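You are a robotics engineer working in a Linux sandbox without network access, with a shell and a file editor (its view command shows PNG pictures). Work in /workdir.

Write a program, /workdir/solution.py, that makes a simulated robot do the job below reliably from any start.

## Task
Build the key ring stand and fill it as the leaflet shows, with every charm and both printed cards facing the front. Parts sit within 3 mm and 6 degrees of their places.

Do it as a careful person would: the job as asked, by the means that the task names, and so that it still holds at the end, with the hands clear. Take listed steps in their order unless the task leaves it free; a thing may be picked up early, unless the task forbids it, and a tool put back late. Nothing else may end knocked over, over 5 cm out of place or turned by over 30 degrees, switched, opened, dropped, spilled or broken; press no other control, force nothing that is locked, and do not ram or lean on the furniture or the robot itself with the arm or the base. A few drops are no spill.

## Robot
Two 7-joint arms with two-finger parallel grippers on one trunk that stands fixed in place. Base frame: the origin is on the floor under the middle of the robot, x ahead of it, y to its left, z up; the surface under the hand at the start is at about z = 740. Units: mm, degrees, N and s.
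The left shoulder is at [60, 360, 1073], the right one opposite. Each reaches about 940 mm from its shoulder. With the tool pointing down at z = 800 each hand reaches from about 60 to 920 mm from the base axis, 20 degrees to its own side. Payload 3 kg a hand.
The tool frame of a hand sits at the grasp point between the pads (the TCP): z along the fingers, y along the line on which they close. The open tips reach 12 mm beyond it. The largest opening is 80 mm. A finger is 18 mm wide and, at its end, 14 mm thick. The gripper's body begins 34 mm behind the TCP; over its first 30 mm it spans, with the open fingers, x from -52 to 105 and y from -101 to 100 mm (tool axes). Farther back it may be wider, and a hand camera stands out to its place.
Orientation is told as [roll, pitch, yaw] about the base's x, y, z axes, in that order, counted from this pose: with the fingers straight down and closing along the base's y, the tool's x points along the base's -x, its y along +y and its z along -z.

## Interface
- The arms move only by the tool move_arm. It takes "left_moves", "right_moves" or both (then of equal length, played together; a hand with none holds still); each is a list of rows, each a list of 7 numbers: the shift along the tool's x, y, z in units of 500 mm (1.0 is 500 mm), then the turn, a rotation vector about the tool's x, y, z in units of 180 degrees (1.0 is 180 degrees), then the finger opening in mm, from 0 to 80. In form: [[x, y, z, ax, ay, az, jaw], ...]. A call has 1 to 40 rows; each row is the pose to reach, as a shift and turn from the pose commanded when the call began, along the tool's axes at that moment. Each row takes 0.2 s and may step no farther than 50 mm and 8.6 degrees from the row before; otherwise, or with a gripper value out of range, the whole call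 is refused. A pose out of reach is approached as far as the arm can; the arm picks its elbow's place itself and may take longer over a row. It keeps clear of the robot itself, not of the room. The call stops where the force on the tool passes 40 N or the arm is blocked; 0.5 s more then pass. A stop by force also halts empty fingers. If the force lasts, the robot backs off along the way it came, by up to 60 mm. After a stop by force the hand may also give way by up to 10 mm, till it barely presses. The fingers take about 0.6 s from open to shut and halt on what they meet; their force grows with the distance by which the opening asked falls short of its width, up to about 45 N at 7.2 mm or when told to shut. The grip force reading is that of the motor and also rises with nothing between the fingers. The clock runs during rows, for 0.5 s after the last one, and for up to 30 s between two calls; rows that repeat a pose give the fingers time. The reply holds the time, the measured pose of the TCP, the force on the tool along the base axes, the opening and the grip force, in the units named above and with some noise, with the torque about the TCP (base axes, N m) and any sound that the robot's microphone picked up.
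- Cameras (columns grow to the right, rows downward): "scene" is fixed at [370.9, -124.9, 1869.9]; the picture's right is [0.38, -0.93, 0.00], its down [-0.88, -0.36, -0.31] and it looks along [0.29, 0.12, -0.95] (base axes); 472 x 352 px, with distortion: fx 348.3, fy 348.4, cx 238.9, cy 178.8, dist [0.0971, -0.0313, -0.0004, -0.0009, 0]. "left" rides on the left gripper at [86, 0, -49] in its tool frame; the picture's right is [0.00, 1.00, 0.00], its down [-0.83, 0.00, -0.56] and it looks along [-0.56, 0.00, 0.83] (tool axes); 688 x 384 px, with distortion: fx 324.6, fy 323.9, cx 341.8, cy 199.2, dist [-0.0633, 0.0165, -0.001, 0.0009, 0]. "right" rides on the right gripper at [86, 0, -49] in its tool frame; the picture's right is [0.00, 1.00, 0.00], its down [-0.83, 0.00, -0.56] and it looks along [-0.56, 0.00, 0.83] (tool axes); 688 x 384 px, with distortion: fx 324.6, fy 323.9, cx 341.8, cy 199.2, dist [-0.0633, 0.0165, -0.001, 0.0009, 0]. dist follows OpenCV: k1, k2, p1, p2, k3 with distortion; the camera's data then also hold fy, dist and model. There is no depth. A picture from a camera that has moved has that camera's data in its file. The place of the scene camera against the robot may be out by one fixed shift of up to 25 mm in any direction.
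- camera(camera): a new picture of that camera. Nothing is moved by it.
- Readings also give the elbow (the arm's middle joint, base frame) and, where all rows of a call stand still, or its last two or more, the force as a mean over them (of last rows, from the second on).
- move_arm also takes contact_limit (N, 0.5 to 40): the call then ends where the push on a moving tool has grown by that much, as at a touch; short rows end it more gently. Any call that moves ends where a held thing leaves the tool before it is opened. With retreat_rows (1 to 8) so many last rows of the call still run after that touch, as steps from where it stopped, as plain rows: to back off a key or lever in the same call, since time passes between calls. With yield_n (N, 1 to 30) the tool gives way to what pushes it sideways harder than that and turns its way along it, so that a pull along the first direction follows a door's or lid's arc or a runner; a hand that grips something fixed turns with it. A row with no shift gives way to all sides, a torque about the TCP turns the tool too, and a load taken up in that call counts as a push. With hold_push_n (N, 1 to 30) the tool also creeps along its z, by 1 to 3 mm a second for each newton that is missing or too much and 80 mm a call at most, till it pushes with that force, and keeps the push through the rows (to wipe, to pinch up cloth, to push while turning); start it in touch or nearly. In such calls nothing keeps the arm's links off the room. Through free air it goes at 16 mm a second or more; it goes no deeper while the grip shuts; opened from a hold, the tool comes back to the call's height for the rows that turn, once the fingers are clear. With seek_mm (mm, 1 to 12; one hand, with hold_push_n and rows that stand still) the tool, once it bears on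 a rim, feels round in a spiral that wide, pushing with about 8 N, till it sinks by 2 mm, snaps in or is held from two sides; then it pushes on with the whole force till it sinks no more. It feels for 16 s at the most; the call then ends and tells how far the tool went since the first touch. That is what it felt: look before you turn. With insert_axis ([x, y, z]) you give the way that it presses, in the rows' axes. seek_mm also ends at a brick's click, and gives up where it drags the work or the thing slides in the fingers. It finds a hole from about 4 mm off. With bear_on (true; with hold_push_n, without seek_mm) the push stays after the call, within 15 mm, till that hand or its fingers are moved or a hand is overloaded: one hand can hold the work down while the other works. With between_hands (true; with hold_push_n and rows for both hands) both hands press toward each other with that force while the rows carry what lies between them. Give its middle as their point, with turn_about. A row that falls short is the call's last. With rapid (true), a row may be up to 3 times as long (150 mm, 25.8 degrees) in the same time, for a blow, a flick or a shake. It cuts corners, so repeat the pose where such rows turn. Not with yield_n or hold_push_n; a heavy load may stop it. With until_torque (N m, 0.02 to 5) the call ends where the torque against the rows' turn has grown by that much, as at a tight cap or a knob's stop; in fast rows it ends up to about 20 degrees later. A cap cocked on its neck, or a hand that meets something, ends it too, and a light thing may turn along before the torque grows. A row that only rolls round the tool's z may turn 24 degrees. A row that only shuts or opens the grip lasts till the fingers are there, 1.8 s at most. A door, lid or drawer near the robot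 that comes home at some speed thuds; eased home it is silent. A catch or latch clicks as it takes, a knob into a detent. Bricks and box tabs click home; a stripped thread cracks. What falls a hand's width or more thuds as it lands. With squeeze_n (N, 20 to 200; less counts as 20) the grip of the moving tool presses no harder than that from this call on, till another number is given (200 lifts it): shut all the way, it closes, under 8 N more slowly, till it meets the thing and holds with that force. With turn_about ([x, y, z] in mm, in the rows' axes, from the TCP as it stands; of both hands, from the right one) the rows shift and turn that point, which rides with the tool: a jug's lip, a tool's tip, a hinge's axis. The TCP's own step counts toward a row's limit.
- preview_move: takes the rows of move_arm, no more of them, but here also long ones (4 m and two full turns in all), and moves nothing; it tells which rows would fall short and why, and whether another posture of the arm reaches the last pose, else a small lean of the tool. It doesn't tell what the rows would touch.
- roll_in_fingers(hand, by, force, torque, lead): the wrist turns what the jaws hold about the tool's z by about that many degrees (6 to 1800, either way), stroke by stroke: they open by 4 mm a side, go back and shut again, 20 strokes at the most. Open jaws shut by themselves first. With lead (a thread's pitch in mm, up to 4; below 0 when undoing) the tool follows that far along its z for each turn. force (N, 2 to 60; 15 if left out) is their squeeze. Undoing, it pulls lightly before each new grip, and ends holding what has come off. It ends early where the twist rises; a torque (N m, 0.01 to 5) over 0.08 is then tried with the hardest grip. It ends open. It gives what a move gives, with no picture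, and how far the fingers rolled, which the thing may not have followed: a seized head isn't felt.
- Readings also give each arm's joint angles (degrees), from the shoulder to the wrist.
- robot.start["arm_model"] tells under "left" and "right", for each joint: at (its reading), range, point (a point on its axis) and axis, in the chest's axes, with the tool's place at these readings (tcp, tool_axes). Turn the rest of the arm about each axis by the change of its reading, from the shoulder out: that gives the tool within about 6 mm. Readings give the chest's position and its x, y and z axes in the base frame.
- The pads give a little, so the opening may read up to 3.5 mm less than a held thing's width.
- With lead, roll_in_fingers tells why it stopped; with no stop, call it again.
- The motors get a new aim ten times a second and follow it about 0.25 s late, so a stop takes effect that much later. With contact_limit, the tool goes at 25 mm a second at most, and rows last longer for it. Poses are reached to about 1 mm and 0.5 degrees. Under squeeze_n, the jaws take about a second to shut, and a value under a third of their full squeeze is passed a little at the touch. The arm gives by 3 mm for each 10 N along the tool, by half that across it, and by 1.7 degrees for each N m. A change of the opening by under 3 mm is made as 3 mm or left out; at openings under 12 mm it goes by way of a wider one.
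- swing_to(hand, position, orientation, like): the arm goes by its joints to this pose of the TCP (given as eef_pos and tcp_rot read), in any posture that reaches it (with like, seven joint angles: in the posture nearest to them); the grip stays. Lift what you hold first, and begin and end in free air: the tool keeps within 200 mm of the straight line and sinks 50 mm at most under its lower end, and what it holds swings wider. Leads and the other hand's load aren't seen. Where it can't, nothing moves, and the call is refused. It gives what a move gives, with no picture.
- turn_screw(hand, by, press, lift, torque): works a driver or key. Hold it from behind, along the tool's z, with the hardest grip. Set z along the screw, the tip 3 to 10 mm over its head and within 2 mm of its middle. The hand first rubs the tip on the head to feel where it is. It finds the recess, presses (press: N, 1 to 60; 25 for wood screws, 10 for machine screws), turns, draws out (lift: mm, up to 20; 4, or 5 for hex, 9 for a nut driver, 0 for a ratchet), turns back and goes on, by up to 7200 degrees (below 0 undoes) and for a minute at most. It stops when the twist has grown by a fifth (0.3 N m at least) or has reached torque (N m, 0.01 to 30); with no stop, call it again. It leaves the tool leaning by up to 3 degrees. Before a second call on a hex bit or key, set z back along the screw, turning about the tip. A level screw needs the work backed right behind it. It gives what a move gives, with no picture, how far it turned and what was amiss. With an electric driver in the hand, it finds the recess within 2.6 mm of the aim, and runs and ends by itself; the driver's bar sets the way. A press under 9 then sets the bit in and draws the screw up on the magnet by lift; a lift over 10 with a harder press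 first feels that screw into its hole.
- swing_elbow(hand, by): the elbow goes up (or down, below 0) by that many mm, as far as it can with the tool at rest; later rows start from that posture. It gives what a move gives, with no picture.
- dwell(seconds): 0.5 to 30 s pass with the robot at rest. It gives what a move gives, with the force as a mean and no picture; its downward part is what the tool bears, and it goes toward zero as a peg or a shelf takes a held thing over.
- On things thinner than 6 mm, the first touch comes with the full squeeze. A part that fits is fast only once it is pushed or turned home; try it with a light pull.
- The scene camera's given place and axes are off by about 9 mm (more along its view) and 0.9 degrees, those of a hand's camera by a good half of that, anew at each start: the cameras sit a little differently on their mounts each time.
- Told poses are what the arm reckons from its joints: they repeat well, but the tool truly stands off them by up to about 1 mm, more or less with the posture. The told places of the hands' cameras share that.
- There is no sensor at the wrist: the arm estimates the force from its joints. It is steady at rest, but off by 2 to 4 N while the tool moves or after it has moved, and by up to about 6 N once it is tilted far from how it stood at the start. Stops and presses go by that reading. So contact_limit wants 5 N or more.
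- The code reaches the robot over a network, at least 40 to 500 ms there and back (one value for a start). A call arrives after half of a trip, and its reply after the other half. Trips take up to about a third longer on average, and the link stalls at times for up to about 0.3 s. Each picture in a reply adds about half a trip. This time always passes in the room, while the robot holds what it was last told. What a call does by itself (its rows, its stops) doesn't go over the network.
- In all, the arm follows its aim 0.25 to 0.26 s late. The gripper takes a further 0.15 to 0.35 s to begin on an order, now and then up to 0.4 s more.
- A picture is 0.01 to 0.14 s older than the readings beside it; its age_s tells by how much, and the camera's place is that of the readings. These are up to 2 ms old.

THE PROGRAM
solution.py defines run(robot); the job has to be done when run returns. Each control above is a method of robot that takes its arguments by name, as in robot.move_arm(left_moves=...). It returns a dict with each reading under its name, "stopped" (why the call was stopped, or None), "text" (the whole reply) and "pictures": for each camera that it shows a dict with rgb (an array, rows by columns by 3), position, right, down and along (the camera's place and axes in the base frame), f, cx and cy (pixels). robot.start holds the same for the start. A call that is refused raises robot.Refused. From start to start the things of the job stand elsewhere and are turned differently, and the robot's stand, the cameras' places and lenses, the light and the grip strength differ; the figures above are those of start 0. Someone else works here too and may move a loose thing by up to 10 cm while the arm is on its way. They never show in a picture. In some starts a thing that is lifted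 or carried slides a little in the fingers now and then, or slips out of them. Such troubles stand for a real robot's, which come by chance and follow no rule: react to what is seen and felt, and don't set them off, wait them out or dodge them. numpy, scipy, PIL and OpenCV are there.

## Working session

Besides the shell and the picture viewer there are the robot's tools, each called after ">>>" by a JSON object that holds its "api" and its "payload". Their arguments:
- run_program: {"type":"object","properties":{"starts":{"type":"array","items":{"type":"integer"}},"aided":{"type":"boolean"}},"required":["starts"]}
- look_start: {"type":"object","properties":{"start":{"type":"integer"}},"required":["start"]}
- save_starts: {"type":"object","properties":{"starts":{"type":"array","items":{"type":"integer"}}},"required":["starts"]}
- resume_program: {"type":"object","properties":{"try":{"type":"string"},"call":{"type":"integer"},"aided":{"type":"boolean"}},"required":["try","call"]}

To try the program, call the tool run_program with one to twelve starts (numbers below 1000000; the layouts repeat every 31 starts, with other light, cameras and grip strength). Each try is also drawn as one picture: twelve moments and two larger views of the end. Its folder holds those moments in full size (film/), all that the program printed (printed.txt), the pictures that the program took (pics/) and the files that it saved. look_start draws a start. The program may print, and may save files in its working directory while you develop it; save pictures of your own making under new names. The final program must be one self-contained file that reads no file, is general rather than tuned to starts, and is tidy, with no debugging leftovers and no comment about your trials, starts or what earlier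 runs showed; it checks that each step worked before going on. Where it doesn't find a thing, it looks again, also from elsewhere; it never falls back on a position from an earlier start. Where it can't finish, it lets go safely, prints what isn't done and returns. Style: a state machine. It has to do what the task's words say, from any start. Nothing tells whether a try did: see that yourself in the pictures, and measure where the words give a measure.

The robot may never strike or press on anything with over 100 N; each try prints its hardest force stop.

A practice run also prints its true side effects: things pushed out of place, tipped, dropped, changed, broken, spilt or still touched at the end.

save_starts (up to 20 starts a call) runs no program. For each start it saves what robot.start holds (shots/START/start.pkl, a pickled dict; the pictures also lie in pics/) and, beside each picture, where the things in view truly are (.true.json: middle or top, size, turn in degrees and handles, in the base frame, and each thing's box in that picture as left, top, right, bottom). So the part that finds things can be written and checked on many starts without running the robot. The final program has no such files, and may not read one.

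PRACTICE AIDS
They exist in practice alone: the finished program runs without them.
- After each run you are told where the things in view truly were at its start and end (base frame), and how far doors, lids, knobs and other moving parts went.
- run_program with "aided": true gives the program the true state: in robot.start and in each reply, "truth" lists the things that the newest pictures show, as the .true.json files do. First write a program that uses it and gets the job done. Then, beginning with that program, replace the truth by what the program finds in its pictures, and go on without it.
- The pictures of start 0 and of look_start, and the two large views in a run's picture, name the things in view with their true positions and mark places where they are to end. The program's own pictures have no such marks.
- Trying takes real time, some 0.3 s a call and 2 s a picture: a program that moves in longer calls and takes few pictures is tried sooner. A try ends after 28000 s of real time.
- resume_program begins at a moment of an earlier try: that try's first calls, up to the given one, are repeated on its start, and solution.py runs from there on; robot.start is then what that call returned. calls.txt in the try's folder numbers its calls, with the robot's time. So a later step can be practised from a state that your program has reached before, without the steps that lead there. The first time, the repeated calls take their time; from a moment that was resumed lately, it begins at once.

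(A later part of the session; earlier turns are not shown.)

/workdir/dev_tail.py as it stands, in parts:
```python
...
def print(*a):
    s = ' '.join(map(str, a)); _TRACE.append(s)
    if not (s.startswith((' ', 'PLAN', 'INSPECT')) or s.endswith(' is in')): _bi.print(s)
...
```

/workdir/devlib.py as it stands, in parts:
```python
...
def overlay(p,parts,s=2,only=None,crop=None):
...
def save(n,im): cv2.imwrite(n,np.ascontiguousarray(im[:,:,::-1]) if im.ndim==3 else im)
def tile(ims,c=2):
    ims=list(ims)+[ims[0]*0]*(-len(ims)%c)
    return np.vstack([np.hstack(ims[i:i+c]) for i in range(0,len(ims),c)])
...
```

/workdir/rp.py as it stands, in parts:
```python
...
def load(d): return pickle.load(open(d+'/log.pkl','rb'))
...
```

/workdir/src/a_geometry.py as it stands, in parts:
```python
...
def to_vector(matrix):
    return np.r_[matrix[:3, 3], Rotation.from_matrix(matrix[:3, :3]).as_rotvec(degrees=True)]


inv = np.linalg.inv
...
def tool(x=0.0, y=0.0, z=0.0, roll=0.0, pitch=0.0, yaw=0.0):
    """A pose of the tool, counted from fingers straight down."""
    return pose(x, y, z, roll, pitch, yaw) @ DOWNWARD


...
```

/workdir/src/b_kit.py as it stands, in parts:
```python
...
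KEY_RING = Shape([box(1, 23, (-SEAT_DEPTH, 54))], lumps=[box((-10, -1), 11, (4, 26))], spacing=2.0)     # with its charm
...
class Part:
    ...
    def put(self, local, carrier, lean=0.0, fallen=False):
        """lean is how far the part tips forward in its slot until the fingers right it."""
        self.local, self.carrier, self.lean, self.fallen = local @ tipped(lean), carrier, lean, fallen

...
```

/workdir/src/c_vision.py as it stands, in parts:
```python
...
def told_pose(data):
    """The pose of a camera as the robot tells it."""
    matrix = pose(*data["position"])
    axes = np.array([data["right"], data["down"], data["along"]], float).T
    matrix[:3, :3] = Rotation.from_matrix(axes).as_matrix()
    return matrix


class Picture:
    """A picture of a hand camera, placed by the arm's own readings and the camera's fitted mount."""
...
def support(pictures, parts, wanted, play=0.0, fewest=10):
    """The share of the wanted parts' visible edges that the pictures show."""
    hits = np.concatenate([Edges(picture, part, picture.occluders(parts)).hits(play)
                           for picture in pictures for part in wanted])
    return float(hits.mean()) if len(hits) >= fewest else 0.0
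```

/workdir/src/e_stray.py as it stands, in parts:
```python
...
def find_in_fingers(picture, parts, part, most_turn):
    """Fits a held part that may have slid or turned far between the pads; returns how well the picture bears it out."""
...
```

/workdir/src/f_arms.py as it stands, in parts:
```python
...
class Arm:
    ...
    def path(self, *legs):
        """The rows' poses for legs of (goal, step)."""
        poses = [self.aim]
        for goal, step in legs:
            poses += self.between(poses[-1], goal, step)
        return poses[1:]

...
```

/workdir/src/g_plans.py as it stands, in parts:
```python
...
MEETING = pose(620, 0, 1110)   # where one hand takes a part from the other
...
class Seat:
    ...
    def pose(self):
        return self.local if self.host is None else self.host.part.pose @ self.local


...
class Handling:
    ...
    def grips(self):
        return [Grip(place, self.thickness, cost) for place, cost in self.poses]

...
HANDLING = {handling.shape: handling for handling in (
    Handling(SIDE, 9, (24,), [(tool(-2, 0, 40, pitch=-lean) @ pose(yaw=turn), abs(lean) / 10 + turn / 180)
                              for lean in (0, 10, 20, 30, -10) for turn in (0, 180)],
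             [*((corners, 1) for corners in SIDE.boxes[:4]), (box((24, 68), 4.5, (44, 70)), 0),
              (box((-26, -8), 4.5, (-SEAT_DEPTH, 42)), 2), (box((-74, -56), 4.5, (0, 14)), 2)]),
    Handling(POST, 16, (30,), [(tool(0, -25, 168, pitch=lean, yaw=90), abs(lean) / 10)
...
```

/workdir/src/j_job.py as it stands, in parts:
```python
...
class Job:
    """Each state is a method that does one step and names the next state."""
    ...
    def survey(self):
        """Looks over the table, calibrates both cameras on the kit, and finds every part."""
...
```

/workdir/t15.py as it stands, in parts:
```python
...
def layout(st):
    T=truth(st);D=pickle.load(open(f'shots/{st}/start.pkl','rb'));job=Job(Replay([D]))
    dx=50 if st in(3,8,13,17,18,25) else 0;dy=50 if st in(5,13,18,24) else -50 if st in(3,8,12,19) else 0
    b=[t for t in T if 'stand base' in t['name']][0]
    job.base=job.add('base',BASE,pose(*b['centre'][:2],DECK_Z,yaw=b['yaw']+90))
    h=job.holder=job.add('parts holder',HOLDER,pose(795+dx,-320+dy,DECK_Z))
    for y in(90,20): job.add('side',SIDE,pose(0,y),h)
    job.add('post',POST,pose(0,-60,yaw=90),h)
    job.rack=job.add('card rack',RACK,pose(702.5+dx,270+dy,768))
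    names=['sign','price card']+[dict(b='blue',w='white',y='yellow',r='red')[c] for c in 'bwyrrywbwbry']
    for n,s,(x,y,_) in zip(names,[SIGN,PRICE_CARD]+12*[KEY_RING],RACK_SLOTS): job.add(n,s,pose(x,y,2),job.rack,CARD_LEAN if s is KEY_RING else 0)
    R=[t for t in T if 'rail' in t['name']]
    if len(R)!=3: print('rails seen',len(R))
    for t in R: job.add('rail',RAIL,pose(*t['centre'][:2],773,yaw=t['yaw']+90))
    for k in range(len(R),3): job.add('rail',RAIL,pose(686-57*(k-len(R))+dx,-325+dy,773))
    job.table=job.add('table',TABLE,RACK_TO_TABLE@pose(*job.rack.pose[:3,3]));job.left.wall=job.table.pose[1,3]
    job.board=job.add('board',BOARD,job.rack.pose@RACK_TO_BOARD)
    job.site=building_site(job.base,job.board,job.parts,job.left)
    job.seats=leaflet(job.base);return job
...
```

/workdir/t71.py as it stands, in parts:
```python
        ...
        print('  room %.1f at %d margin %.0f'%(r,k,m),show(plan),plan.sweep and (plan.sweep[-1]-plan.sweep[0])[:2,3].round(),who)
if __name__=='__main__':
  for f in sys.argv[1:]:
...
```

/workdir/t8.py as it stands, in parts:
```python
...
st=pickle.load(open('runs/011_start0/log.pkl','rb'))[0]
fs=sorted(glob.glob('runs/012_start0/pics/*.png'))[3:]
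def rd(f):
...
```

View /workdir/v/x.png

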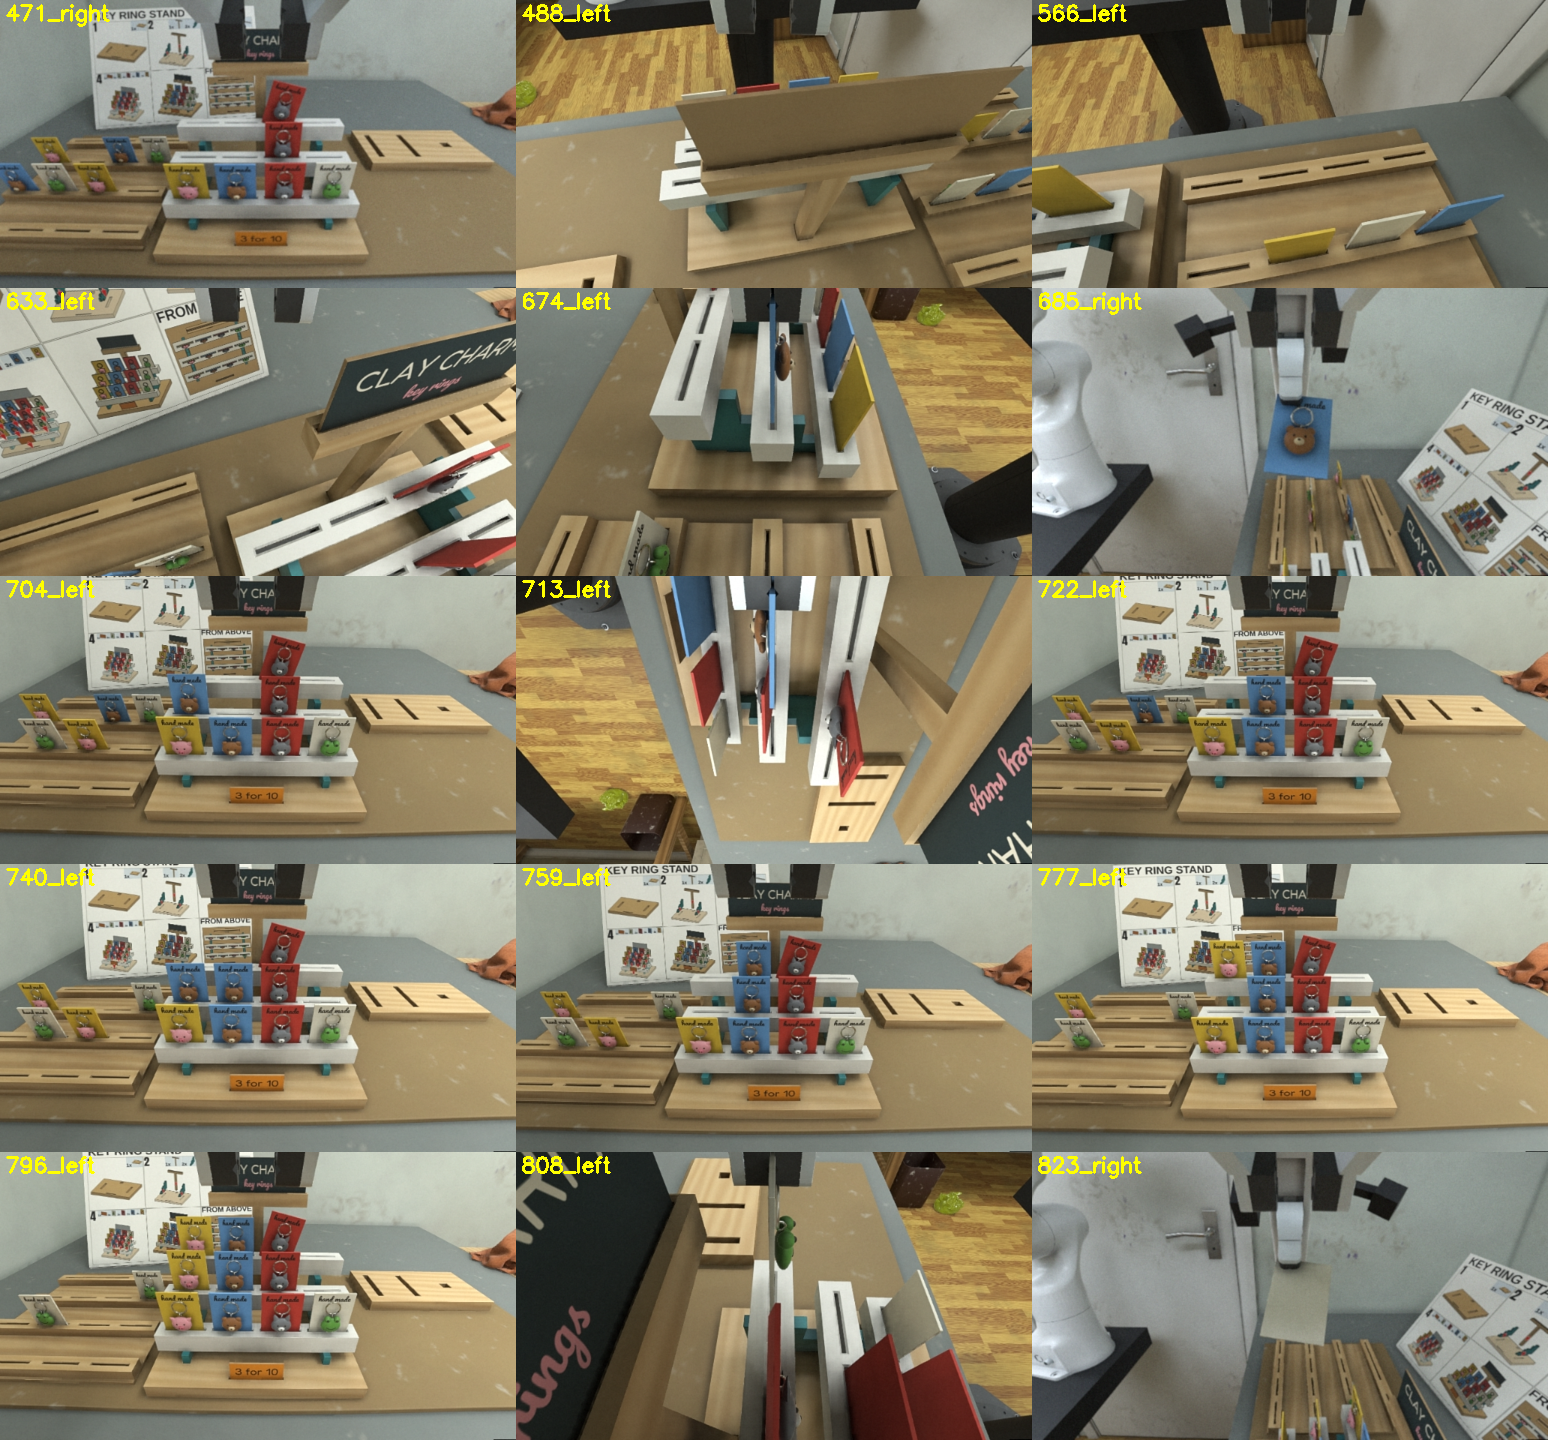

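```bash
cd /workdir; cat src/e_stray.py; grep -n "KEY_RING\b" src/b_kit.py
```

```text
# -------------------------------------------------------------------- finding a thing that fell

class Traces:
    """The edges in a picture that no known part accounts for, as a field and as pairs of rays."""

    def __init__(self, picture, parts):
        self.picture, self.eye = picture, picture.camera[:3, 3]
        occluders, unknown = picture.occluders(parts), np.ones(picture.rgb.shape[:2], np.float32)
        known = [Edges(picture, part, occluders) for part in parts]
        self.known = np.vstack([edges.points for edges in known])
        self.shown = np.concatenate([edges.hits() for edges in known])
        for pixel in picture.project(self.known)[0]:
            cv2.circle(unknown, np.rint(pixel).astype(int).tolist(), 2, 0, -1)
        self.unknown = unknown
        unknown[picture.fingers_row:] = 0
        du, dv = picture.slopes
        doubled = np.dstack([(du * du - dv * dv).sum(2), (2 * du * dv).sum(2)])     # twice the edge's angle
        contrast = np.maximum(np.sqrt(np.linalg.norm(doubled, axis=2)) - 1.0, 0)
        self.field = cv2.GaussianBlur(unit(doubled) * (unknown * contrast / (contrast + 5))[..., None], (0, 0), 1.3)
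        detector = cv2.createLineSegmentDetector(cv2.LSD_REFINE_STD, 0.8, 0.6, 1.0)
        segments = np.vstack([detector.detect(np.ascontiguousarray(picture.rgb[..., k], np.uint8))[0].reshape(-1, 2, 2)
                              for k in range(3)])
        segments = segments[np.linalg.norm(segments[:, 1] - segments[:, 0], axis=1) > 14]
        segments = segments[sample(unknown, np.linspace(segments[:, 0], segments[:, 1], 12)).mean(0) > 0.55]
        self.rays = picture.rays(segments)

    def verdict(self, parts, part):
        """Of the part's edge points in view that no other edge lies near: how many are met, and how many there are.

        A known edge that the part would hide counts as one of them, and as met if it is missing.
        """
        edges = Edges(self.picture, part, self.picture.occluders(parts))
        own = sample(self.unknown, edges.pixels[None])[0] > 0.5 if len(edges.points) else []
        behind = Solids([(part.pose, part.shape.boxes)]).hide(self.known, self.eye)
        return np.array([edges.hits()[own].sum() + (~self.shown[behind]).sum() / 2, np.sum(own) + behind.sum() / 2])

    def evidence(self, points, along):
        """How plainly an edge in the given direction runs through each point of a table of points."""
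        pixels, inside = self.picture.project(points)
        du, dv = np.moveaxis(unit(self.picture.project(points + 0.5 * along)[0] - pixels), -1, 0)
        field = np.concatenate([sample(self.field, pixels[k:k + 30000]) for k in range(0, len(pixels), 30000)])
        return inside * (field[..., 0] * (dv * dv - du * du) - field[..., 1] * 2 * du * dv)


def stray_lines(traces, region, count=80):
    """The ends of straight edges in the region that two pictures show and the others bear out."""
    lines, sources = [], []
    for first, second in itertools.permutations(traces, 2):
        planes = [unit(np.cross(trace.rays[:, 0], trace.rays[:, 1])) for trace in (first, second)]
        depths = planes[1] @ (second.eye - first.eye) / (first.rays @ planes[1].T + 1e-12)
        ends = np.swapaxes(first.eye + depths[..., None] * first.rays[:, :, None], 1, 2)
        spans = (second.rays[:, 0] * second.rays[:, 1]).sum(1)
        valid = (np.einsum("abk,bek->abe", unit(ends.mean(2) - second.eye), second.rays) > spans[:, None]).all(2)
        valid &= ((ends > region[0]) & (ends < region[1])).all((2, 3)) & (np.abs(planes[0] @ planes[1].T) < 0.97)
        valid &= np.linalg.norm(ends[:, :, 1] - ends[:, :, 0], axis=2) > 15
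        lines.extend(ends[valid])
        sources.extend((first, segment) for segment in np.nonzero(valid)[0])
    if not lines:
        return []
    lines, kept, used = np.array(lines), [], set()
    points, ways = np.linspace(lines[:, 0], lines[:, 1], 12, axis=1), unit(lines[:, 1:] - lines[:, :1])
    for index in np.argsort(-sum(np.maximum(trace.evidence(points, ways).mean(1), 0) ** 0.5 for trace in traces)):
        line = lines[index]
        if sources[index] not in used and len(kept) < count and all(
                np.abs(line - other[::way]).max() > 3 for other in kept for way in (1, -1)):
            kept.append(line)
        used.add(sources[index])
    return kept


def line_frame(start, end):
    """A frame at the start of a line with its x along it."""
    hinge = np.cross([1, 0, 0], unit(end - start) + [0, 1e-6, 0])
    return from_vector(np.r_[start, unit(hinge) * np.degrees(np.arccos(unit(end - start)[0]))])


def swept_poses(shape, lines):
    """The poses in which an edge of the shape ends where one of the lines does, at every roll about it."""
    rolls, poses = np.array([pose(roll=angle) for angle in range(0, 360, 3)]), []
    for strand in np.flatnonzero(np.bincount(shape.strand) > 6):
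        points = shape.points[shape.strand == strand]
        edge = points[[0, -1]] + np.outer([-1, 1], points[1] - points[0])
        for line, way, own_way in itertools.product(lines, (1, -1), (1, -1)):
            if 0.55 < np.linalg.norm(line[1] - line[0]) / np.linalg.norm(edge[1] - edge[0]) < 1.08:
                poses.extend(line_frame(*line[::way]) @ rolls @ inv(line_frame(*edge[::own_way])))
    return np.array(poses).reshape(-1, 4, 4)


def find_in_fingers(picture, parts, part, most_turn):
    """Fits a held part that may have slid or turned far between the pads; returns how well the picture bears it out."""
    grasp, results = part.carrier, [(0.0, part.carrier.local)]
    for x, z in ((0, 0), (0, 8), (0, 15), (8, 4), (-8, 4)):
        for turn in sorted(range(-most_turn, most_turn + 1, 12), key=abs):
            if max(quality for quality, _ in results) < (0.78 if z else 0.85):
                grasp.local = pose(x, 0, z) @ pose(z=6, pitch=turn) @ pose(z=-6) @ results[0][1]
                fit([picture], parts, {grasp: [3, 0.4, 3, 0.2, 4, 0.2]})
                results.append((support([picture], parts, [part]), grasp.local))
    quality, grasp.local = max(results, key=lambda result: result[0])
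    return quality


def flips(shape):
    """The four ways round in which a card takes up the same room."""
    return [pose(*shape.middle) @ pose(roll=roll, yaw=yaw) @ pose(*-shape.middle)
            for roll in (0, 180) for yaw in (0, 180)]


def lettering(picture, parts, card):
    """For each way round: how many points of the card's line of print show ink, and how many are in view."""
    half_width, low, high = CARDS[card.shape]
    spots = grid_probes(0, [-1.2], np.linspace(-half_width, half_width, 40), np.linspace(low, high, 6))[:, :3]
    either_way = [Part(card.name, card.shape, card.pose @ flip) for flip in flips(card.shape)]
    eye, occluders, counts = picture.camera[:3, 3], picture.occluders(parts + either_way), []
    contrast = np.linalg.norm(np.dstack(picture.slopes), axis=2) / (cv2.blur(picture.rgb.sum(2), (15, 15)) + 60)
    for flip in flips(card.shape):
        points = apply(card.pose @ flip, spots)
        pixels, clear = picture.project(points)
        clear &= unit(points - eye) @ (card.pose @ flip)[:3, 0] > 0.35
        clear &= ~np.any([occluders.hide(apply(card.pose @ flip, spots + [0, y, z]), eye)
                          for y in (-2, 2) for z in (-2, 2)], axis=0)
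        counts.append([(clear & (sample(contrast, pixels[None])[0] > 0.03)).sum(), clear.sum()])
    return np.array(counts)


def face_forward(card, counts):
    """Books a card as lying the way round that its lettering shows; a face out of view may or may not be printed."""
    options = [card.local @ flip for flip in flips(card.shape)]
    likely = (counts[:, 0] + 4) / (counts[:, 1] + 20) + [0.01 * option[2, 2] * card.fallen for option in options]
    card.local = options[likely.argmax()]


def lies_at_rest(part, others):
    """Whether a part touches something without lying inside it."""
    points = apply(part.pose, (part.shape.points - part.shape.middle) * 0.9 + part.shape.middle)
    buried = sum(other.shape.contains(apply(inv(other.pose), points + [0, 0, 1.5])) for other in others)
    return Solids([(part.pose, part.shape.bulk)]).clearances(obstacles(others)).min() < 4 and np.mean(buried > 0) < 0.3


def find_fallen(pictures, parts, part, region, expected):
    """Moves a part to the pose, of any tilt, in which the pictures show it; returns how well they do."""
    shape, others = part.shape, [other for other in parts if other is not part]
    traces = [Traces(picture, others) for picture in pictures]
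    guesses = np.concatenate([expected, swept_poses(shape, stray_lines(traces, region))])
    for count, keep in ((14, 3000), (120, 3000)):
        some = np.random.default_rng(0).permutation(len(shape.points))[:count]
        points, along = (vectors[some] @ np.swapaxes(guesses[:, :3, :3], 1, 2)
                         for vectors in (shape.points, shape.along))
        points += guesses[:, None, :3, 3]
        sunk = points[..., 2].min(1) < region[0, 2]
        scores = sum(trace.evidence(points, along).mean(1) for trace in traces) - 9 * sunk
        guesses = guesses[np.argsort(-scores)[:keep]]
    distinct = list(expected)
    for guess in guesses:
        if len(distinct) < len(expected) + 6 and not any(shape.coincide(guess, other, 3) for other in distinct):
            distinct.append(guess)
    results = []
    for part.local in distinct:
        fit(pictures, parts, {part: [1.5, 1.5, 1.5, 2, 2, 2]})
        met, count = sum(trace.verdict(parts, part) for trace in traces) * [lies_at_rest(part, others), 1]
        results.append((met - 0.5 * count, met / max(count, 100), part.local))
    _, quality, part.local = max(results, key=lambda result: result[0])
    return quality


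39:KEY_RING = Shape([box(1, 23, (-SEAT_DEPTH, 54))], lumps=[box((-10, -1), 11, (4, 26))], spacing=2.0)     # with its charm
40:CARDS = {SIGN: (55, 22, 34), PRICE_CARD: (24, 6, 17), KEY_RING: (18, 43, 51)}     # half width and heights of the print
```

```bash
cd /workdir; cat devlib.py; sed -n '/^class Picture/,/^class Edges/p' src/c_vision.py; sed -n '/^class Arm/,/^def drive/p' src/f_arms.py
```

```text
import pickle,glob,json,time,sys,re
import numpy as np,cv2
np.set_printoptions(precision=2,suppress=True,linewidth=170)
for _f in sorted(glob.glob('/workdir/src/[a-y]_*.py')): exec(compile(open(_f).read(),_f,'exec'))
class FakeArm:
    def __init__(s,side,st,gap=12):
        s.side=side;s.calibration=np.eye(4);s.gap=gap
        s.mount=inv(tool(*st[side+'_eef_pos'],*st[side+'_tcp_rot']))@told_pose(st['pictures'][side])
def loadlog(path,skip=0):
    log=pickle.load(open(path,'rb'));A={s:FakeArm(s,log[0]) for s in('left','right')}
    return [Picture(r['pictures'][s],A[s]) for r in log[skip:] for s in A if s in r.get('pictures',{})],A
def overlay(p,parts,s=2,only=None,crop=None):
    im=cv2.resize(p.rgb.clip(0,255).astype(np.uint8),None,fx=s,fy=s,interpolation=cv2.INTER_CUBIC);occ=p.occluders(parts)
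    off=np.arange(-3,3.1,.5)
    for part in only or parts:
        e=Edges(p,part,occ);st=e.strength(off);m,w=nearest_peaks(st,off,np.zeros(len(st)),1.)
        for q,ok in zip(e.pixels,(abs(m)<1)&(w>.15)):
            cv2.circle(im,tuple(np.round(((q+.5)*s-.5)*16).astype(int).tolist()),12,(0,255,0) if ok else (255,0,255),-1,cv2.LINE_AA,4)
    if crop: im=im[int(crop[1]*s):int(crop[3]*s),int(crop[0]*s):int(crop[2]*s)]
    return im
def save(n,im): cv2.imwrite(n,np.ascontiguousarray(im[:,:,::-1]) if im.ndim==3 else im)
def tile(ims,c=2):
    ims=list(ims)+[ims[0]*0]*(-len(ims)%c)
    return np.vstack([np.hstack(ims[i:i+c]) for i in range(0,len(ims),c)])
def truth(start):
    T={}
    for f in glob.glob(f'/workdir/shots/{start%31}/pics/*.true.json'):
        for t in json.load(open(f))['things']: T[(t['name'],tuple(t['centre']))]=t
    return list(T.values())
def ortho(p,frame,w,h,s=2):
    g=np.stack(np.meshgrid(np.arange(-w*s,w*s)/s,np.arange(-h*s,h*s)/s,indexing='xy'),-1);g=np.concatenate([g,0*g[...,:1]],-1)
    px,ok=p.project(apply(frame,g));return (sample(p.rgb,px,cv2.INTER_CUBIC)*ok[...,None]).clip(0,255).astype(np.uint8)
def calibrated(st,run='011'):
    P,A=loadlog(f'runs/{run}_start{st}/log.pkl',1)
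    t=[t for t in truth(st) if 'stand base' in t['name']][0]
    for side in A:
        base=Part('base',BASE,pose(t['centre'][0],t['centre'][1],DECK_Z,yaw=t['yaw']+90))
        Q=[p for p in P if p.arm.side==side]
        for k in (1,0): fit(Q,[base],{base:[4,4,.3,.05,.05,1.5]},[4,4,8,.5,.5,.5],search=k)
    return P,A,base
def gridded(im,w,h,s,step=10):
    im=im.copy()
    for k in range(-30,31):
        u=int((k*step+w)*s);v=int((k*step+h)*s)
        if 0<=u<im.shape[1]: im[:6,u]=(0,255,255);im[::4,u]=(0,255,255) if k%5==0 else im[::4,u]
        if 0<=v<im.shape[0]: im[v,:6]=(0,255,255);im[v,::4]=(0,255,255) if k%5==0 else im[v,::4]
    return im
class Picture:
    """A picture of a hand camera, placed by the arm's own readings and the camera's fitted mount."""

    def __init__(self, data, arm, watched=()):
        self.arm, self.hand = arm, arm.pose
        self.hands = [each.fingers() for each in (arm, *watched)]
        self.rgb = data["rgb"].astype(np.float32)
        self.focal = np.array([data["f"], data.get("fy", data["f"])])
        self.centre = np.array([data["cx"], data["cy"]])
        self.distortion = data.get("dist", np.zeros(5))
        smooth = cv2.GaussianBlur(self.rgb, (0, 0), 0.6)
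        self.slopes = [cv2.Sobel(smooth, cv2.CV_32F, *order, scale=1 / 8) for order in ((1, 0), (0, 1))]

    @property
    def camera(self):
        return self.hand @ self.arm.mount

    def project(self, points):
        """Pixel places of points, and whether they lie in the picture."""
        local = apply(inv(self.camera), points)
        depth = np.maximum(local[..., 2], 1.0)
        x, y = np.clip(local[..., 0] / depth, -3, 3), np.clip(local[..., 1] / depth, -3, 3)
        k1, k2, p1, p2, k3 = self.distortion
        r = x * x + y * y
        radial = 1 + r * (k1 + r * (k2 + r * k3))
        bent = np.stack([x * radial + 2 * p1 * x * y + p2 * (r + 2 * x * x),
                         y * radial + 2 * p2 * x * y + p1 * (r + 2 * y * y)], -1)
        pixels = bent * self.focal + self.centre
        size = np.array(self.rgb.shape[1::-1])
        return pixels, (local[..., 2] > 10) & ((pixels > 3) & (pixels < size - 4)).all(-1) & (r < 2)

    def rays(self, pixels):
        """The directions in which these pixels look."""
        lens = np.array([[self.focal[0], 0, self.centre[0]], [0, self.focal[1], self.centre[1]], [0, 0, 1]])
        flat = cv2.undistortPoints(pixels.reshape(-1, 1, 2).astype(float), lens, np.array(self.distortion, float))
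        return unit(np.insert(flat.reshape(pixels.shape), 2, 1, axis=-1)) @ self.camera[:3, :3].T

    @property
    def fingers_row(self):
        """The row of the picture at which the fingers begin."""
        return int(self.project(apply(self.hand, np.array([9.0, 0, 13])))[0][1])

    def occluders(self, parts):
        return Solids(self.hands + [(part.pose, part.shape.bulk) for part in parts if part.shape not in GROUND])


def sample(image, pixels, method=cv2.INTER_LINEAR):
    pixels = pixels.astype(np.float32)
    return cv2.remap(image, pixels[..., 0], pixels[..., 1], method, borderMode=cv2.BORDER_REPLICATE)


class Edges:
class Arm:
    """One arm: its readings, the pose it was last told, and what it can reach."""

    def __init__(self, robot, side):
        start = robot.start
        self.robot, self.side, self.sign = robot, side, 1 if side == "left" else -1
        self.model = {key: np.array(value, float) for key, value in start["arm_model"][side].items()}
        self.chest = pose(*start["chest position"])
        self.shoulder = apply(self.chest, self.model["point"][1])
        self.read(start)
        self.aim, self.jaw = self.pose, float(np.clip(self.gap, 0, 80))
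        self.mount = self.told_mount = inv(self.pose) @ told_pose(start["pictures"][side])
        self.grasp = Part("grasp", None, np.eye(4), self)     # carries the held part as it slides
        self.rest = tool(440, 345 * self.sign, 1060)
        self.wall = 530.0                                     # y of the wall at the table's left end
        self.jams = 0                                         # moves in a row that its posture did not allow

    def read(self, reply):
        self.pose = tool(*reply[f"{self.side}_eef_pos"], *reply[f"{self.side}_tcp_rot"])
        self.gap = reply[f"{self.side}_finger_gap"]
        self.force = np.array(reply[f"{self.side}_wrist_force"])
        self.joints = reply[f"{self.side}_joint angles"]

    def fingers(self):
        """Where the fingers may block a view."""
        return self.pose, [corners + [[-1.5], [1.5]] for corners in hand_boxes(self.gap)[:6]]

    def look(self, *watched):
        """Lets the arms come to rest and takes a picture; later moves count from where they truly stand."""
        reply = self.robot.dwell(seconds=0.5)
        for arm in (self, *watched):
            arm.read(reply)
            arm.aim = arm.pose
        return Picture(self.robot.camera(camera=self.side)["pictures"][self.side], self, watched)

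    def posed(self, angles):
        """The pose of the tool and the place of the elbow at these joint angles."""
        model, frames = self.model, [self.chest]
        turns = Rotation.from_rotvec(model["axis"] * (angles - model["at"])[:, None], degrees=True).as_matrix()
        for turn, point in zip(turns, model["point"]):
            frames.append(frames[-1] @ np.r_[np.c_[turn, point - turn @ point], [[0, 0, 0, 1]]])
        return frames[-1] @ frame_of(model["tcp"], *model["tool_axes"][1:]), apply(frames[3], model["point"][3])

    def posture(self, target, like=None):
        """Joint angles that reach the pose with the elbow up and off the wall, or None."""
        def misfit(angles):
            hand, elbow = self.posed(angles)
            return np.r_[to_vector(inv(target) @ hand) * [1, 1, 1, 3, 3, 3],
                         max(self.sign * elbow[1] - max(330, -target[1, 3]), 0) / 20, (angles - REST_JOINTS)[:6] / 50]

        low, high = self.model["range"].T + np.outer([1, -1], JOINT_RESERVE)
        upright = [*REST_JOINTS[:6], self.wrist_angle(target)]
        reaching = [0, 35, 0, 120, 0, -10, -self.sign * heading(target @ DOWNWARD)]
        for start in (upright, reaching) if like is None else [like]:
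            result = least_squares(misfit, np.clip(start, low + 1, high - 1), bounds=(low, high),
                                   max_nfev=40, ftol=1e-3)
            if np.abs(result.fun[:7]).max() < 1.5:
                return result.x
        return None

    def strain(self, first, second):
        """How near the elbow and the wrist come to their stops on a short way from one pose to another."""
        start = self.posture(first)
        end = None if start is None else self.posture(second, start)
        if end is None or np.abs(end - start).max() > 45:
            return np.inf
        elbow, wrist = np.abs([start, end]).max(0)[3:5]
        return max(elbow - 150, 0) / 4 + max(wrist - 110, 0) / 8

    def swing(self, target):
        """Goes to the pose by the joints; tells whether there is such a way."""
        turns = Rotation.from_matrix((target @ DOWNWARD)[:3, :3]).as_euler("xyz", degrees=True)
        posture = self.posture(target)
        if posture is None:
            return False
        try:
            reply = self.robot.swing_to(hand=self.side, position=target[:3, 3].tolist(),
                                        orientation=turns.tolist(), like=posture.tolist())
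        except self.robot.Refused:
            return False
        self.read(reply)
        self.aim, self.jams = self.pose, 0
        if reply["stopped"]:
            raise Stopped(reply["stopped"])
        return True

    def lift_elbow(self):
        """Takes an elbow that has sunk sideways up again, with the tool at rest."""
        with suppress(self.robot.Refused):
            self.read(self.robot.swing_elbow(hand=self.side, by=300))
            self.aim = self.pose

    def stretch_left(self, target):
        """By how many mm the arm could still stretch at this pose."""
        axis = target[:3, 2]
        away = target[:3, 3] - WRIST_BEHIND * axis - self.shoulder
        return ARM_SPAN - np.linalg.norm(away - WRIST_ASIDE * unit(away - (away @ axis) * axis))

    def wrist_angle(self, target):
        """About what the last joint reads at this pose, with the elbow up."""
        forearm = unit(target[:3, 3] - WRIST_BEHIND * target[:3, 2] - self.shoulder) - [0, 0, 0.55]
        x, y, _ = forearm @ target[:3, :3]
        return wrapped(45 - self.sign * np.degrees(np.arctan2(y, -x))) - 45

    def margin(self, target):
        """The stretch that is left, or a negative number where the wrist would be at its stop or at the wall."""
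        free = WRIST_RANGE[0] < self.wrist_angle(target) < WRIST_RANGE[1] and self.wrist_from_wall(target) > 0
        return self.stretch_left(target) if free else -100.0

    def wrist_from_wall(self, target):
        return self.wall - WRIST_RADIUS - target[1, 3] + WRIST_BEHIND * target[1, 2]

    def within_reach(self, target):
        """The pose itself, or one drawn toward the shoulder as far as is needed."""
        target = pose(y=min(self.wall - HAND_RADIUS - target[1, 3], self.wrist_from_wall(target), 0)) @ target
        inward = unit((self.shoulder - target[:3, 3]) * [1, 1, 0])
        while self.stretch_left(target) < 4 and (self.shoulder - target[:3, 3]) @ inward > 300:
            target = pose(*(3 * inward)) @ target
        return target

    def _coordinates(self, target):
        """Place, lean and twist of a pose, with the twist counted the way that the wrist can turn."""
        hinge = np.cross([0, 0, -1], target[:3, 2])
        lean = unit(hinge) * np.degrees(np.arctan2(np.linalg.norm(hinge), -target[2, 2]))
        twist = heading(from_vector(np.r_[0, 0, 0, -lean]) @ target @ DOWNWARD)
        dx, dy, _ = target[:3, 3] - self.shoulder
        rough = np.degrees(np.arctan2(dy, dx)) + self.sign * self.wrist_angle(target)
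        return np.r_[target[:3, 3], lean[:2], rough + wrapped(twist - rough)]

    def between(self, start, end, step):
        """Poses from start (not included) to end, a step apart, and half that at either end."""
        first, last = self._coordinates(start), self._coordinates(end)
        change = last - first
        if abs(wrapped(change[5])) < 40:
            change[5] = wrapped(change[5])
        turn = np.linalg.norm(change[3:5]) + abs(change[5])
        count = int(np.ceil(max(np.linalg.norm(change[:3]) / step, turn / ROW_TURN, 1e-3)))
        shares = np.r_[(np.arange(count) + 0.5) / count, 1] if count > 1 else [1]
        return [from_vector(np.r_[c[:5], 0]) @ tool(yaw=c[5]) for c in first + np.outer(shares, change)]

    def path(self, *legs):
        """The rows' poses for legs of (goal, step)."""
        poses = [self.aim]
        for goal, step in legs:
            poses += self.between(poses[-1], goal, step)
        return poses[1:]

    def move(self, *legs, jaw=None):
        self.jaw = self.jaw if jaw is None else jaw
        drive({self: self.path(*legs) or [self.aim]})


def drive(paths):
```

>>> {"api": "save_starts", "payload": {"starts": [305]}}

```text
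shots/305: start.pkl, pics/000_scene.true.json, pics/000_right.true.json, pics/000_left.true.json
```

```bash
cd /workdir; cut -c1-100 runs/054_start305/calls.txt | sed -n '410,445p' | tr '\n' ';'; grep -c camera runs/054_start305/calls.txt; sed -n '/^def settings/,/^def pick_ups/p' src/g_plans.py
```

```text
410 631.7 s swing_to;411 640.7 s move_arm;412 642.2 s move_arm;413 643.3 s dwell;414 643.4 s camera;415 645.2 s move_arm;416 646.8 s move_arm;417 649.5 s move_arm;418 651.1 s move_arm;419 652.0 s move_arm;420 653.0 s move_arm;421 654.2 s move_arm;422 659.4 s move_arm;423 660.5 s dwell;424 660.7 s camera;425 663.8 s move_arm;426 665.8 s swing_to;427 668.8 s move_arm;428 670.0 s dwell;429 670.1 s camera;430 673.3 s move_arm;431 674.5 s dwell;432 674.6 s camera;433 677.1 s move_arm;434 679.2 s swing_to;435 683.0 s move_arm;436 684.1 s dwell;437 684.2 s camera;438 687.5 s move_arm;439 688.7 s dwell;440 688.8 s camera;441 700.6 s move_arm;442 702.5 s swing_to;443 706.4 s move_arm;444 707.5 s dwell;445 707.7 s camera;173
def settings(plan, seats):
    """The options for setting a held part in by the grip that it is held with, if that is like a usual one."""
    held = inv(plan.part.pose) @ plan.arm.pose
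    for seat, turn in itertools.product(seats, plan.handling.turns):
        grip = Grip(pose(yaw=-turn) @ held, plan.grip.width, 0)
        unlike = min(angle_between(grip.pose, usual.pose) for usual in plan.handling.grips)
        if unlike < 32:
            yield Plan(plan.arm, plan.part, grip, plan.handling.openings[0], turn, seat), unlike / 10


def leaves_room(hold, opening, other):
    """The clearance between a hand that comes or goes at this pose and the other plan's hand."""
    others = Solids([(other.hold, hand_boxes(gap)) for gap in (other.grip.width, other.opening)])
    return room(others, [backed_off(hold, by) for by in (0, 25, 50)], opening).min()


def plan_hand_over(giving, arms, parts, seats, failed):
    """The other hand's grip on a held part: one to set it in with, or else one that leaves room for that."""
    def apart(plan):
        return min(leaves_room(plan.hold, plan.opening, giving), leaves_room(giving.hold, giving.opening, plan))

    part, taker = giving.part, next(arm for arm in arms if arm is not giving.arm)
    options = [(plan, cost + 40 / apart(plan)) for plan, cost in transfers([taker], [part], seats) if apart(plan) > 6]
    direct = best_plan(parts, options, failed)
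    final = direct or best_plan(parts, transfers(arms, [part], seats), failed)
    if direct or not final:
        return direct
    best, best_merit = None, -np.inf
    for grip in giving.handling.free_grips:
        plan = Plan(taker, part, grip, grip.width + 12)
        cost = grip.cost + 5 * failed.count(plan.key)
        if 14 - cost > best_merit and apart(plan) > 4:
            value = min(apart(plan), 18) / 3 + np.clip(leaves_room(plan.hold, plan.opening, final), 0, 16) / 2 - cost
            best, best_merit = (plan, value) if value > best_merit else (best, best_merit)
    return best


def meetings(giving, taking):
    """Poses of a part in which both hands can hold it, each from its own side; the easiest first."""
    left, right = sorted((giving, taking), key=lambda plan: -plan.arm.sign)
    wrists = [backed_off(plan.hold, WRIST_BEHIND)[:3, 3] for plan in (left, right)]
    middle = (left.hold + right.hold)[:3, 3] / 2
    between = frame_of(middle, wrists[0] - wrists[1], (wrists[0] + wrists[1]) / 2 - middle + [1e-3, 2e-3, 3e-3])
    found = []
    for pitch, yaw, roll in itertools.product(range(-180, 180, 20), (0, -20, 20), (0, -25, 25)):
        place = MEETING @ pose(yaw=yaw, roll=roll) @ pose(pitch=pitch) @ inv(between)
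        hands = [(plan.arm, place @ backed_off(plan.hold, by)) for plan in (left, right) for by in (0, STAND_OFF)]
        if all(arm.margin(hand) > 10 and hand[0, 2] > -0.3 and hand[2, 2] < 0.3 for arm, hand in hands):
            effort = sum(hand[2, 2] - hand[0, 2] for arm, hand in hands) + abs(yaw) / 40 + abs(roll) / 3
            found.append((effort, place, hands))
    for _, place, hands in sorted(found, key=lambda entry: entry[0]):
        postures = (arm.posture(hand) for arm, hand in hands)
        if all(posture is not None and posture[5] > 20 for posture in postures):
            yield place


def plan_drag(arms, parts, handles, ways):
    """The grip on one of the handles with which their carrier gets farthest along one of the ways."""
    best, best_merit = None, -np.inf
    for part, way in itertools.product(handles, ways):
        handling, carrier = HANDLING[part.shape], part.root
        opening = handling.openings[0]
        standing, passed = obstacles(parts, part), obstacles(parts, carrier)
        for arm, grip in itertools.product(arms, handling.grips):
            taking = part.upright @ grip.pose
            targets = [place @ inv(carrier.pose) @ taking for place in way]
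            able = np.array([arm.margin(target) for target in targets]) > 5
            able &= np.abs(np.diff([arm.wrist_angle(target) for target in [taking, *targets]])) < 90
            count = np.cumprod(able).sum()
            if count and arm.margin(taking) > 5:
                count = np.cumprod(room(passed, targets[:count], opening) > 5).sum()
                value = merit(room(standing, [taking], opening)[0], arm.margin(backed_off(taking, 30)), grip.cost)
                value -= len(way) - count + 10 * (count < len(way))
                if count and value > best_merit:
                    best, best_merit = Plan(arm, part, grip, opening, drag=way[:count]), value
    return best


def level_way(*stations):
    """Level poses a short step apart through stations of (x, y, yaw)."""
    way = []
    for start, end in itertools.pairwise(np.array(stations, float)):
        count = int(np.ceil(max(np.linalg.norm(end[:2] - start[:2]) / 10, abs(end[2] - start[2]) / 4)))
        way += [pose(x, y, DECK_Z, yaw=yaw) for x, y, yaw in np.linspace(start, end, count + 1)[1:]]
    return way


def crowding(base, parts, places, wanted):
    """For each place of the base, how badly it falls short of the wanted distance from other things."""
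    others = Solids([(part.pose, part.shape.bulk) for part in parts
                     if not part.rides_on(base) and part.shape not in GROUND])
    return np.maximum(wanted - Solids([(place, BASE.boxes) for place in places]).clearances(others), 0) ** 2


def overhang(board, places):
    """For each place of the base, how far its feet come too near the front or back edge of the board."""
    feet = np.array([apply(inv(board.pose) @ place, BASE_FEET)[:, 0] for place in places])
    return np.maximum(np.abs(feet).max(1) + 10 - BOARD.boxes[0][1, 0], 0)


def building_site(base, board, parts, arm):
    """A free spot for the base, facing the robot, where the arm that brings the key rings reaches all of it."""
    spots = np.array(list(itertools.product(STAND_AT[0] + np.arange(0, 90, 5.0), np.arange(-110, 40, 5.0))))
    places = [pose(x, y, DECK_Z) for x, y in spots]
    farthest = tool(0, COLUMNS["white"] - 11, 140, yaw=-90)
    shortfall = np.maximum([15 - arm.margin(place @ farthest) for place in places], 0)
    cost = crowding(base, parts, places, 22) / 3 + np.linalg.norm((spots - STAND_AT) * [1.5, 1], axis=1)
    return spots[(cost + 5 * shortfall + 3 * overhang(board, places)).argmin()]


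def ways_to_site(base, board, parts, site):
    """The clearest way there: slide to a spot, turn on it, slide on; either way round if that is close."""
    def trouble(places):
        return crowding(base, parts, places, 10) + overhang(board, places) ** 2

    start, yaw = base.pose[:2, 3], heading(base.pose)
    spots = [start, site, *itertools.product(np.arange(680, 800, 10.0), np.arange(-110, 50, 8.0))]
    options = []
    for first in [yaw] + ([yaw - 360 * np.sign(yaw)] if abs(yaw) > 150 else []):
        turns = [pose(z=DECK_Z, yaw=angle) for angle in np.linspace(first, 0, 16)]
        turning = trouble([pose(*spot) @ turn for spot in spots for turn in turns])
        detours = [np.linalg.norm(spot - start) + np.linalg.norm(spot - site) for spot in np.array(spots)]
        promising = np.argsort(turning.reshape(len(spots), -1).sum(1) + detours)[:8]
        ways = [level_way((*start, first), (*spots[k], first), (*spots[k], 0), (*site, 0)) for k in promising]
        options.append(min(ways, key=lambda way: trouble(way).sum() + 5 * len(way)))
    return options


def plan_route(arm, parts, goal, gap):
    """Legs that take the hand and its load to the goal over everything, no higher than need be."""
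    held = [part for part in parts if part.rides_on(arm)]
    load = [(inv(arm.pose) @ part.pose, part.shape.bulk) for part in held]
    solids, start = obstacles(parts, arm), arm.aim
    ends = room(solids, [start, goal], gap, load)
    best, best_slack = None, -np.inf
    for rise in (None, 0, 20, 40, 65, 90, 120, 150, 185, 220, 260):
        corners = [] if rise is None else [
            arm.within_reach(raised(end, max(start[2, 3], goal[2, 3]) + rise - end[2, 3])) for end in (start, goal)]
        samples = [target for a, b in itertools.pairwise([start, *corners, goal]) for target in arm.between(a, b, 12)]
        gone = np.array([[np.linalg.norm((target - end)[:3, 3]) for end in (start, goal)] for target in samples])
        needed = np.minimum((ends - 1.5 + 0.2 * np.maximum(gone - 20, 0)).min(1), 20)
        slack = (room(solids, samples, gap, load) - needed).min()
        if slack > best_slack + 0.5 or slack >= 0:
            best, best_slack = corners, slack
        if slack >= 0:
            break
    corners = [corner for corner in best if min(np.linalg.norm(corner - end) for end in (start, goal)) > 0.5]
    return [(corner, FAST) for corner in corners] + [(goal, FAST)]
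```

```bash
cd /workdir; cat > r305.py <<'E'
from devlib import *
from PIL import Image
import os
def loadrun(d,st):
    start=pickle.load(open(f'shots/{st}/start.pkl','rb'))
    fs=sorted([f for f in glob.glob(d+'/pics/*.png') if not os.path.basename(f).startswith('000')],key=lambda f:int(os.path.basename(f).split('_')[0]))
    class R:
        Refused=KeyError
        def __init__(s): s.start=start
    job=Job(R())
    def pic(n,gap=14,watched=()):
        f=[f for f in fs if int(os.path.basename(f).split('_')[0])==n][0]
        j=json.load(open(f[:-4]+'.json'));j['rgb']=np.array(Image.open(f).convert('RGB'))
        arm=job.left if 'left' in f else job.right
        arm.pose=told_pose(j)@inv(arm.told_mount);arm.aim=arm.pose;arm.gap=gap
        return Picture(j,arm,watched)
    nums=[int(os.path.basename(f).split('_')[0]) for f in fs]
    it=iter(nums)
    for arm in job.arms: arm.look=lambda *w: pic(next(it))
    g=Job.survey.__globals__;old=g['drive'];g['drive']=lambda p:None
    job.survey();g['drive']=old
    return job,pic,nums
if __name__=='__main__':
    job,pic,nums=loadrun('runs/054_start305',305)
    calls=[int(l.split()[0]) for l in open('runs/054_start305/calls.txt') if 'camera' in l]
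    print([(n,c) for n,c in zip(nums,calls) if 430<n<500])
    arm=job.right
    part=[p for p in job.parts if p.name=='red'][0]
    print([ (to_vector(g.pose).round(0),g.cost) for g in HANDLING[KEY_RING].grips], HANDLING[KEY_RING].turns)
    shown = MEETING @ tool(y=60 * arm.sign, roll=-50 * arm.sign)
    ims=[]
    for gi,grip in enumerate(HANDLING[KEY_RING].grips[:3]):
        arm.grasp.local=np.eye(4);part.put(inv(grip.pose),arm.grasp)
        for n,spin in((450,0),(453,180)):
            arm.pose=shown@pose(yaw=spin);arm.gap=1.5
            p=pic(n,watched=(arm,))
            q=find_in_fingers(p,[part],part,96)
            print(gi,n,q,support([p],[part],[part],play=1.0),to_vector(arm.grasp.local))
            ims.append(overlay(p,[part],s=3,crop=(250,170,450,330)))
    save('v/x.png',tile(ims,2))
E
time python r305.py
```

```text
[(433, 389), (438, 394), (445, 400), (450, 405), (453, 408), (461, 414), (471, 424), (476, 429), (480, 432), (485, 437), (488, 440), (493, 445), (497, 448)]
[(array([  0.,   0.,  52., 127., 127.,   0.]), 0), (array([   0.,    0.,   52.,  127., -127.,   -0.]), 0.3), (array([  0.,  11.,  52., 127., 127.,   0.]), 0.5), (array([   0.,   11.,   52.,  127., -127.,   -0.]), 0.8), (array([  0., -11.,  52., 127., 127.,   0.]), 0.8), (array([   0.,  -11.,   52.,  127., -127.,   -0.]), 0.5), (array([  0.,  27.,  39.,  84., -84.,  59.]), 2), (array([  0., -27.,  39., -84., -84., -59.]), 2)] (0,)
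0 450 0.9238095238095239 0.9619047619047619 [ 21.24   0.03  19.84  -0.   -69.99  -0.  ]
0 453 0.9611650485436893 0.9902912621359223 [ 24.84   0.15  20.56  -0.01 -67.67  -0.02]
1 450 0.9238095238095239 0.9619047619047619 [ 21.24   0.03  19.84  -0.   -69.99  -0.  ]
1 453 0.9611650485436893 0.9902912621359223 [ 24.84   0.15  20.56  -0.01 -67.67  -0.02]
2 450 0.42718446601941745 0.5242718446601942 [-0.04  0.01  6.84 -0.01 75.51  0.  ]
2 453 0.44545454545454544 0.4727272727272727 [ 2.69 -0.04 18.89 -0.   90.25 -0.  ]
real	0m20.977s
user	0m31.341s
sys	0m0.539s
```

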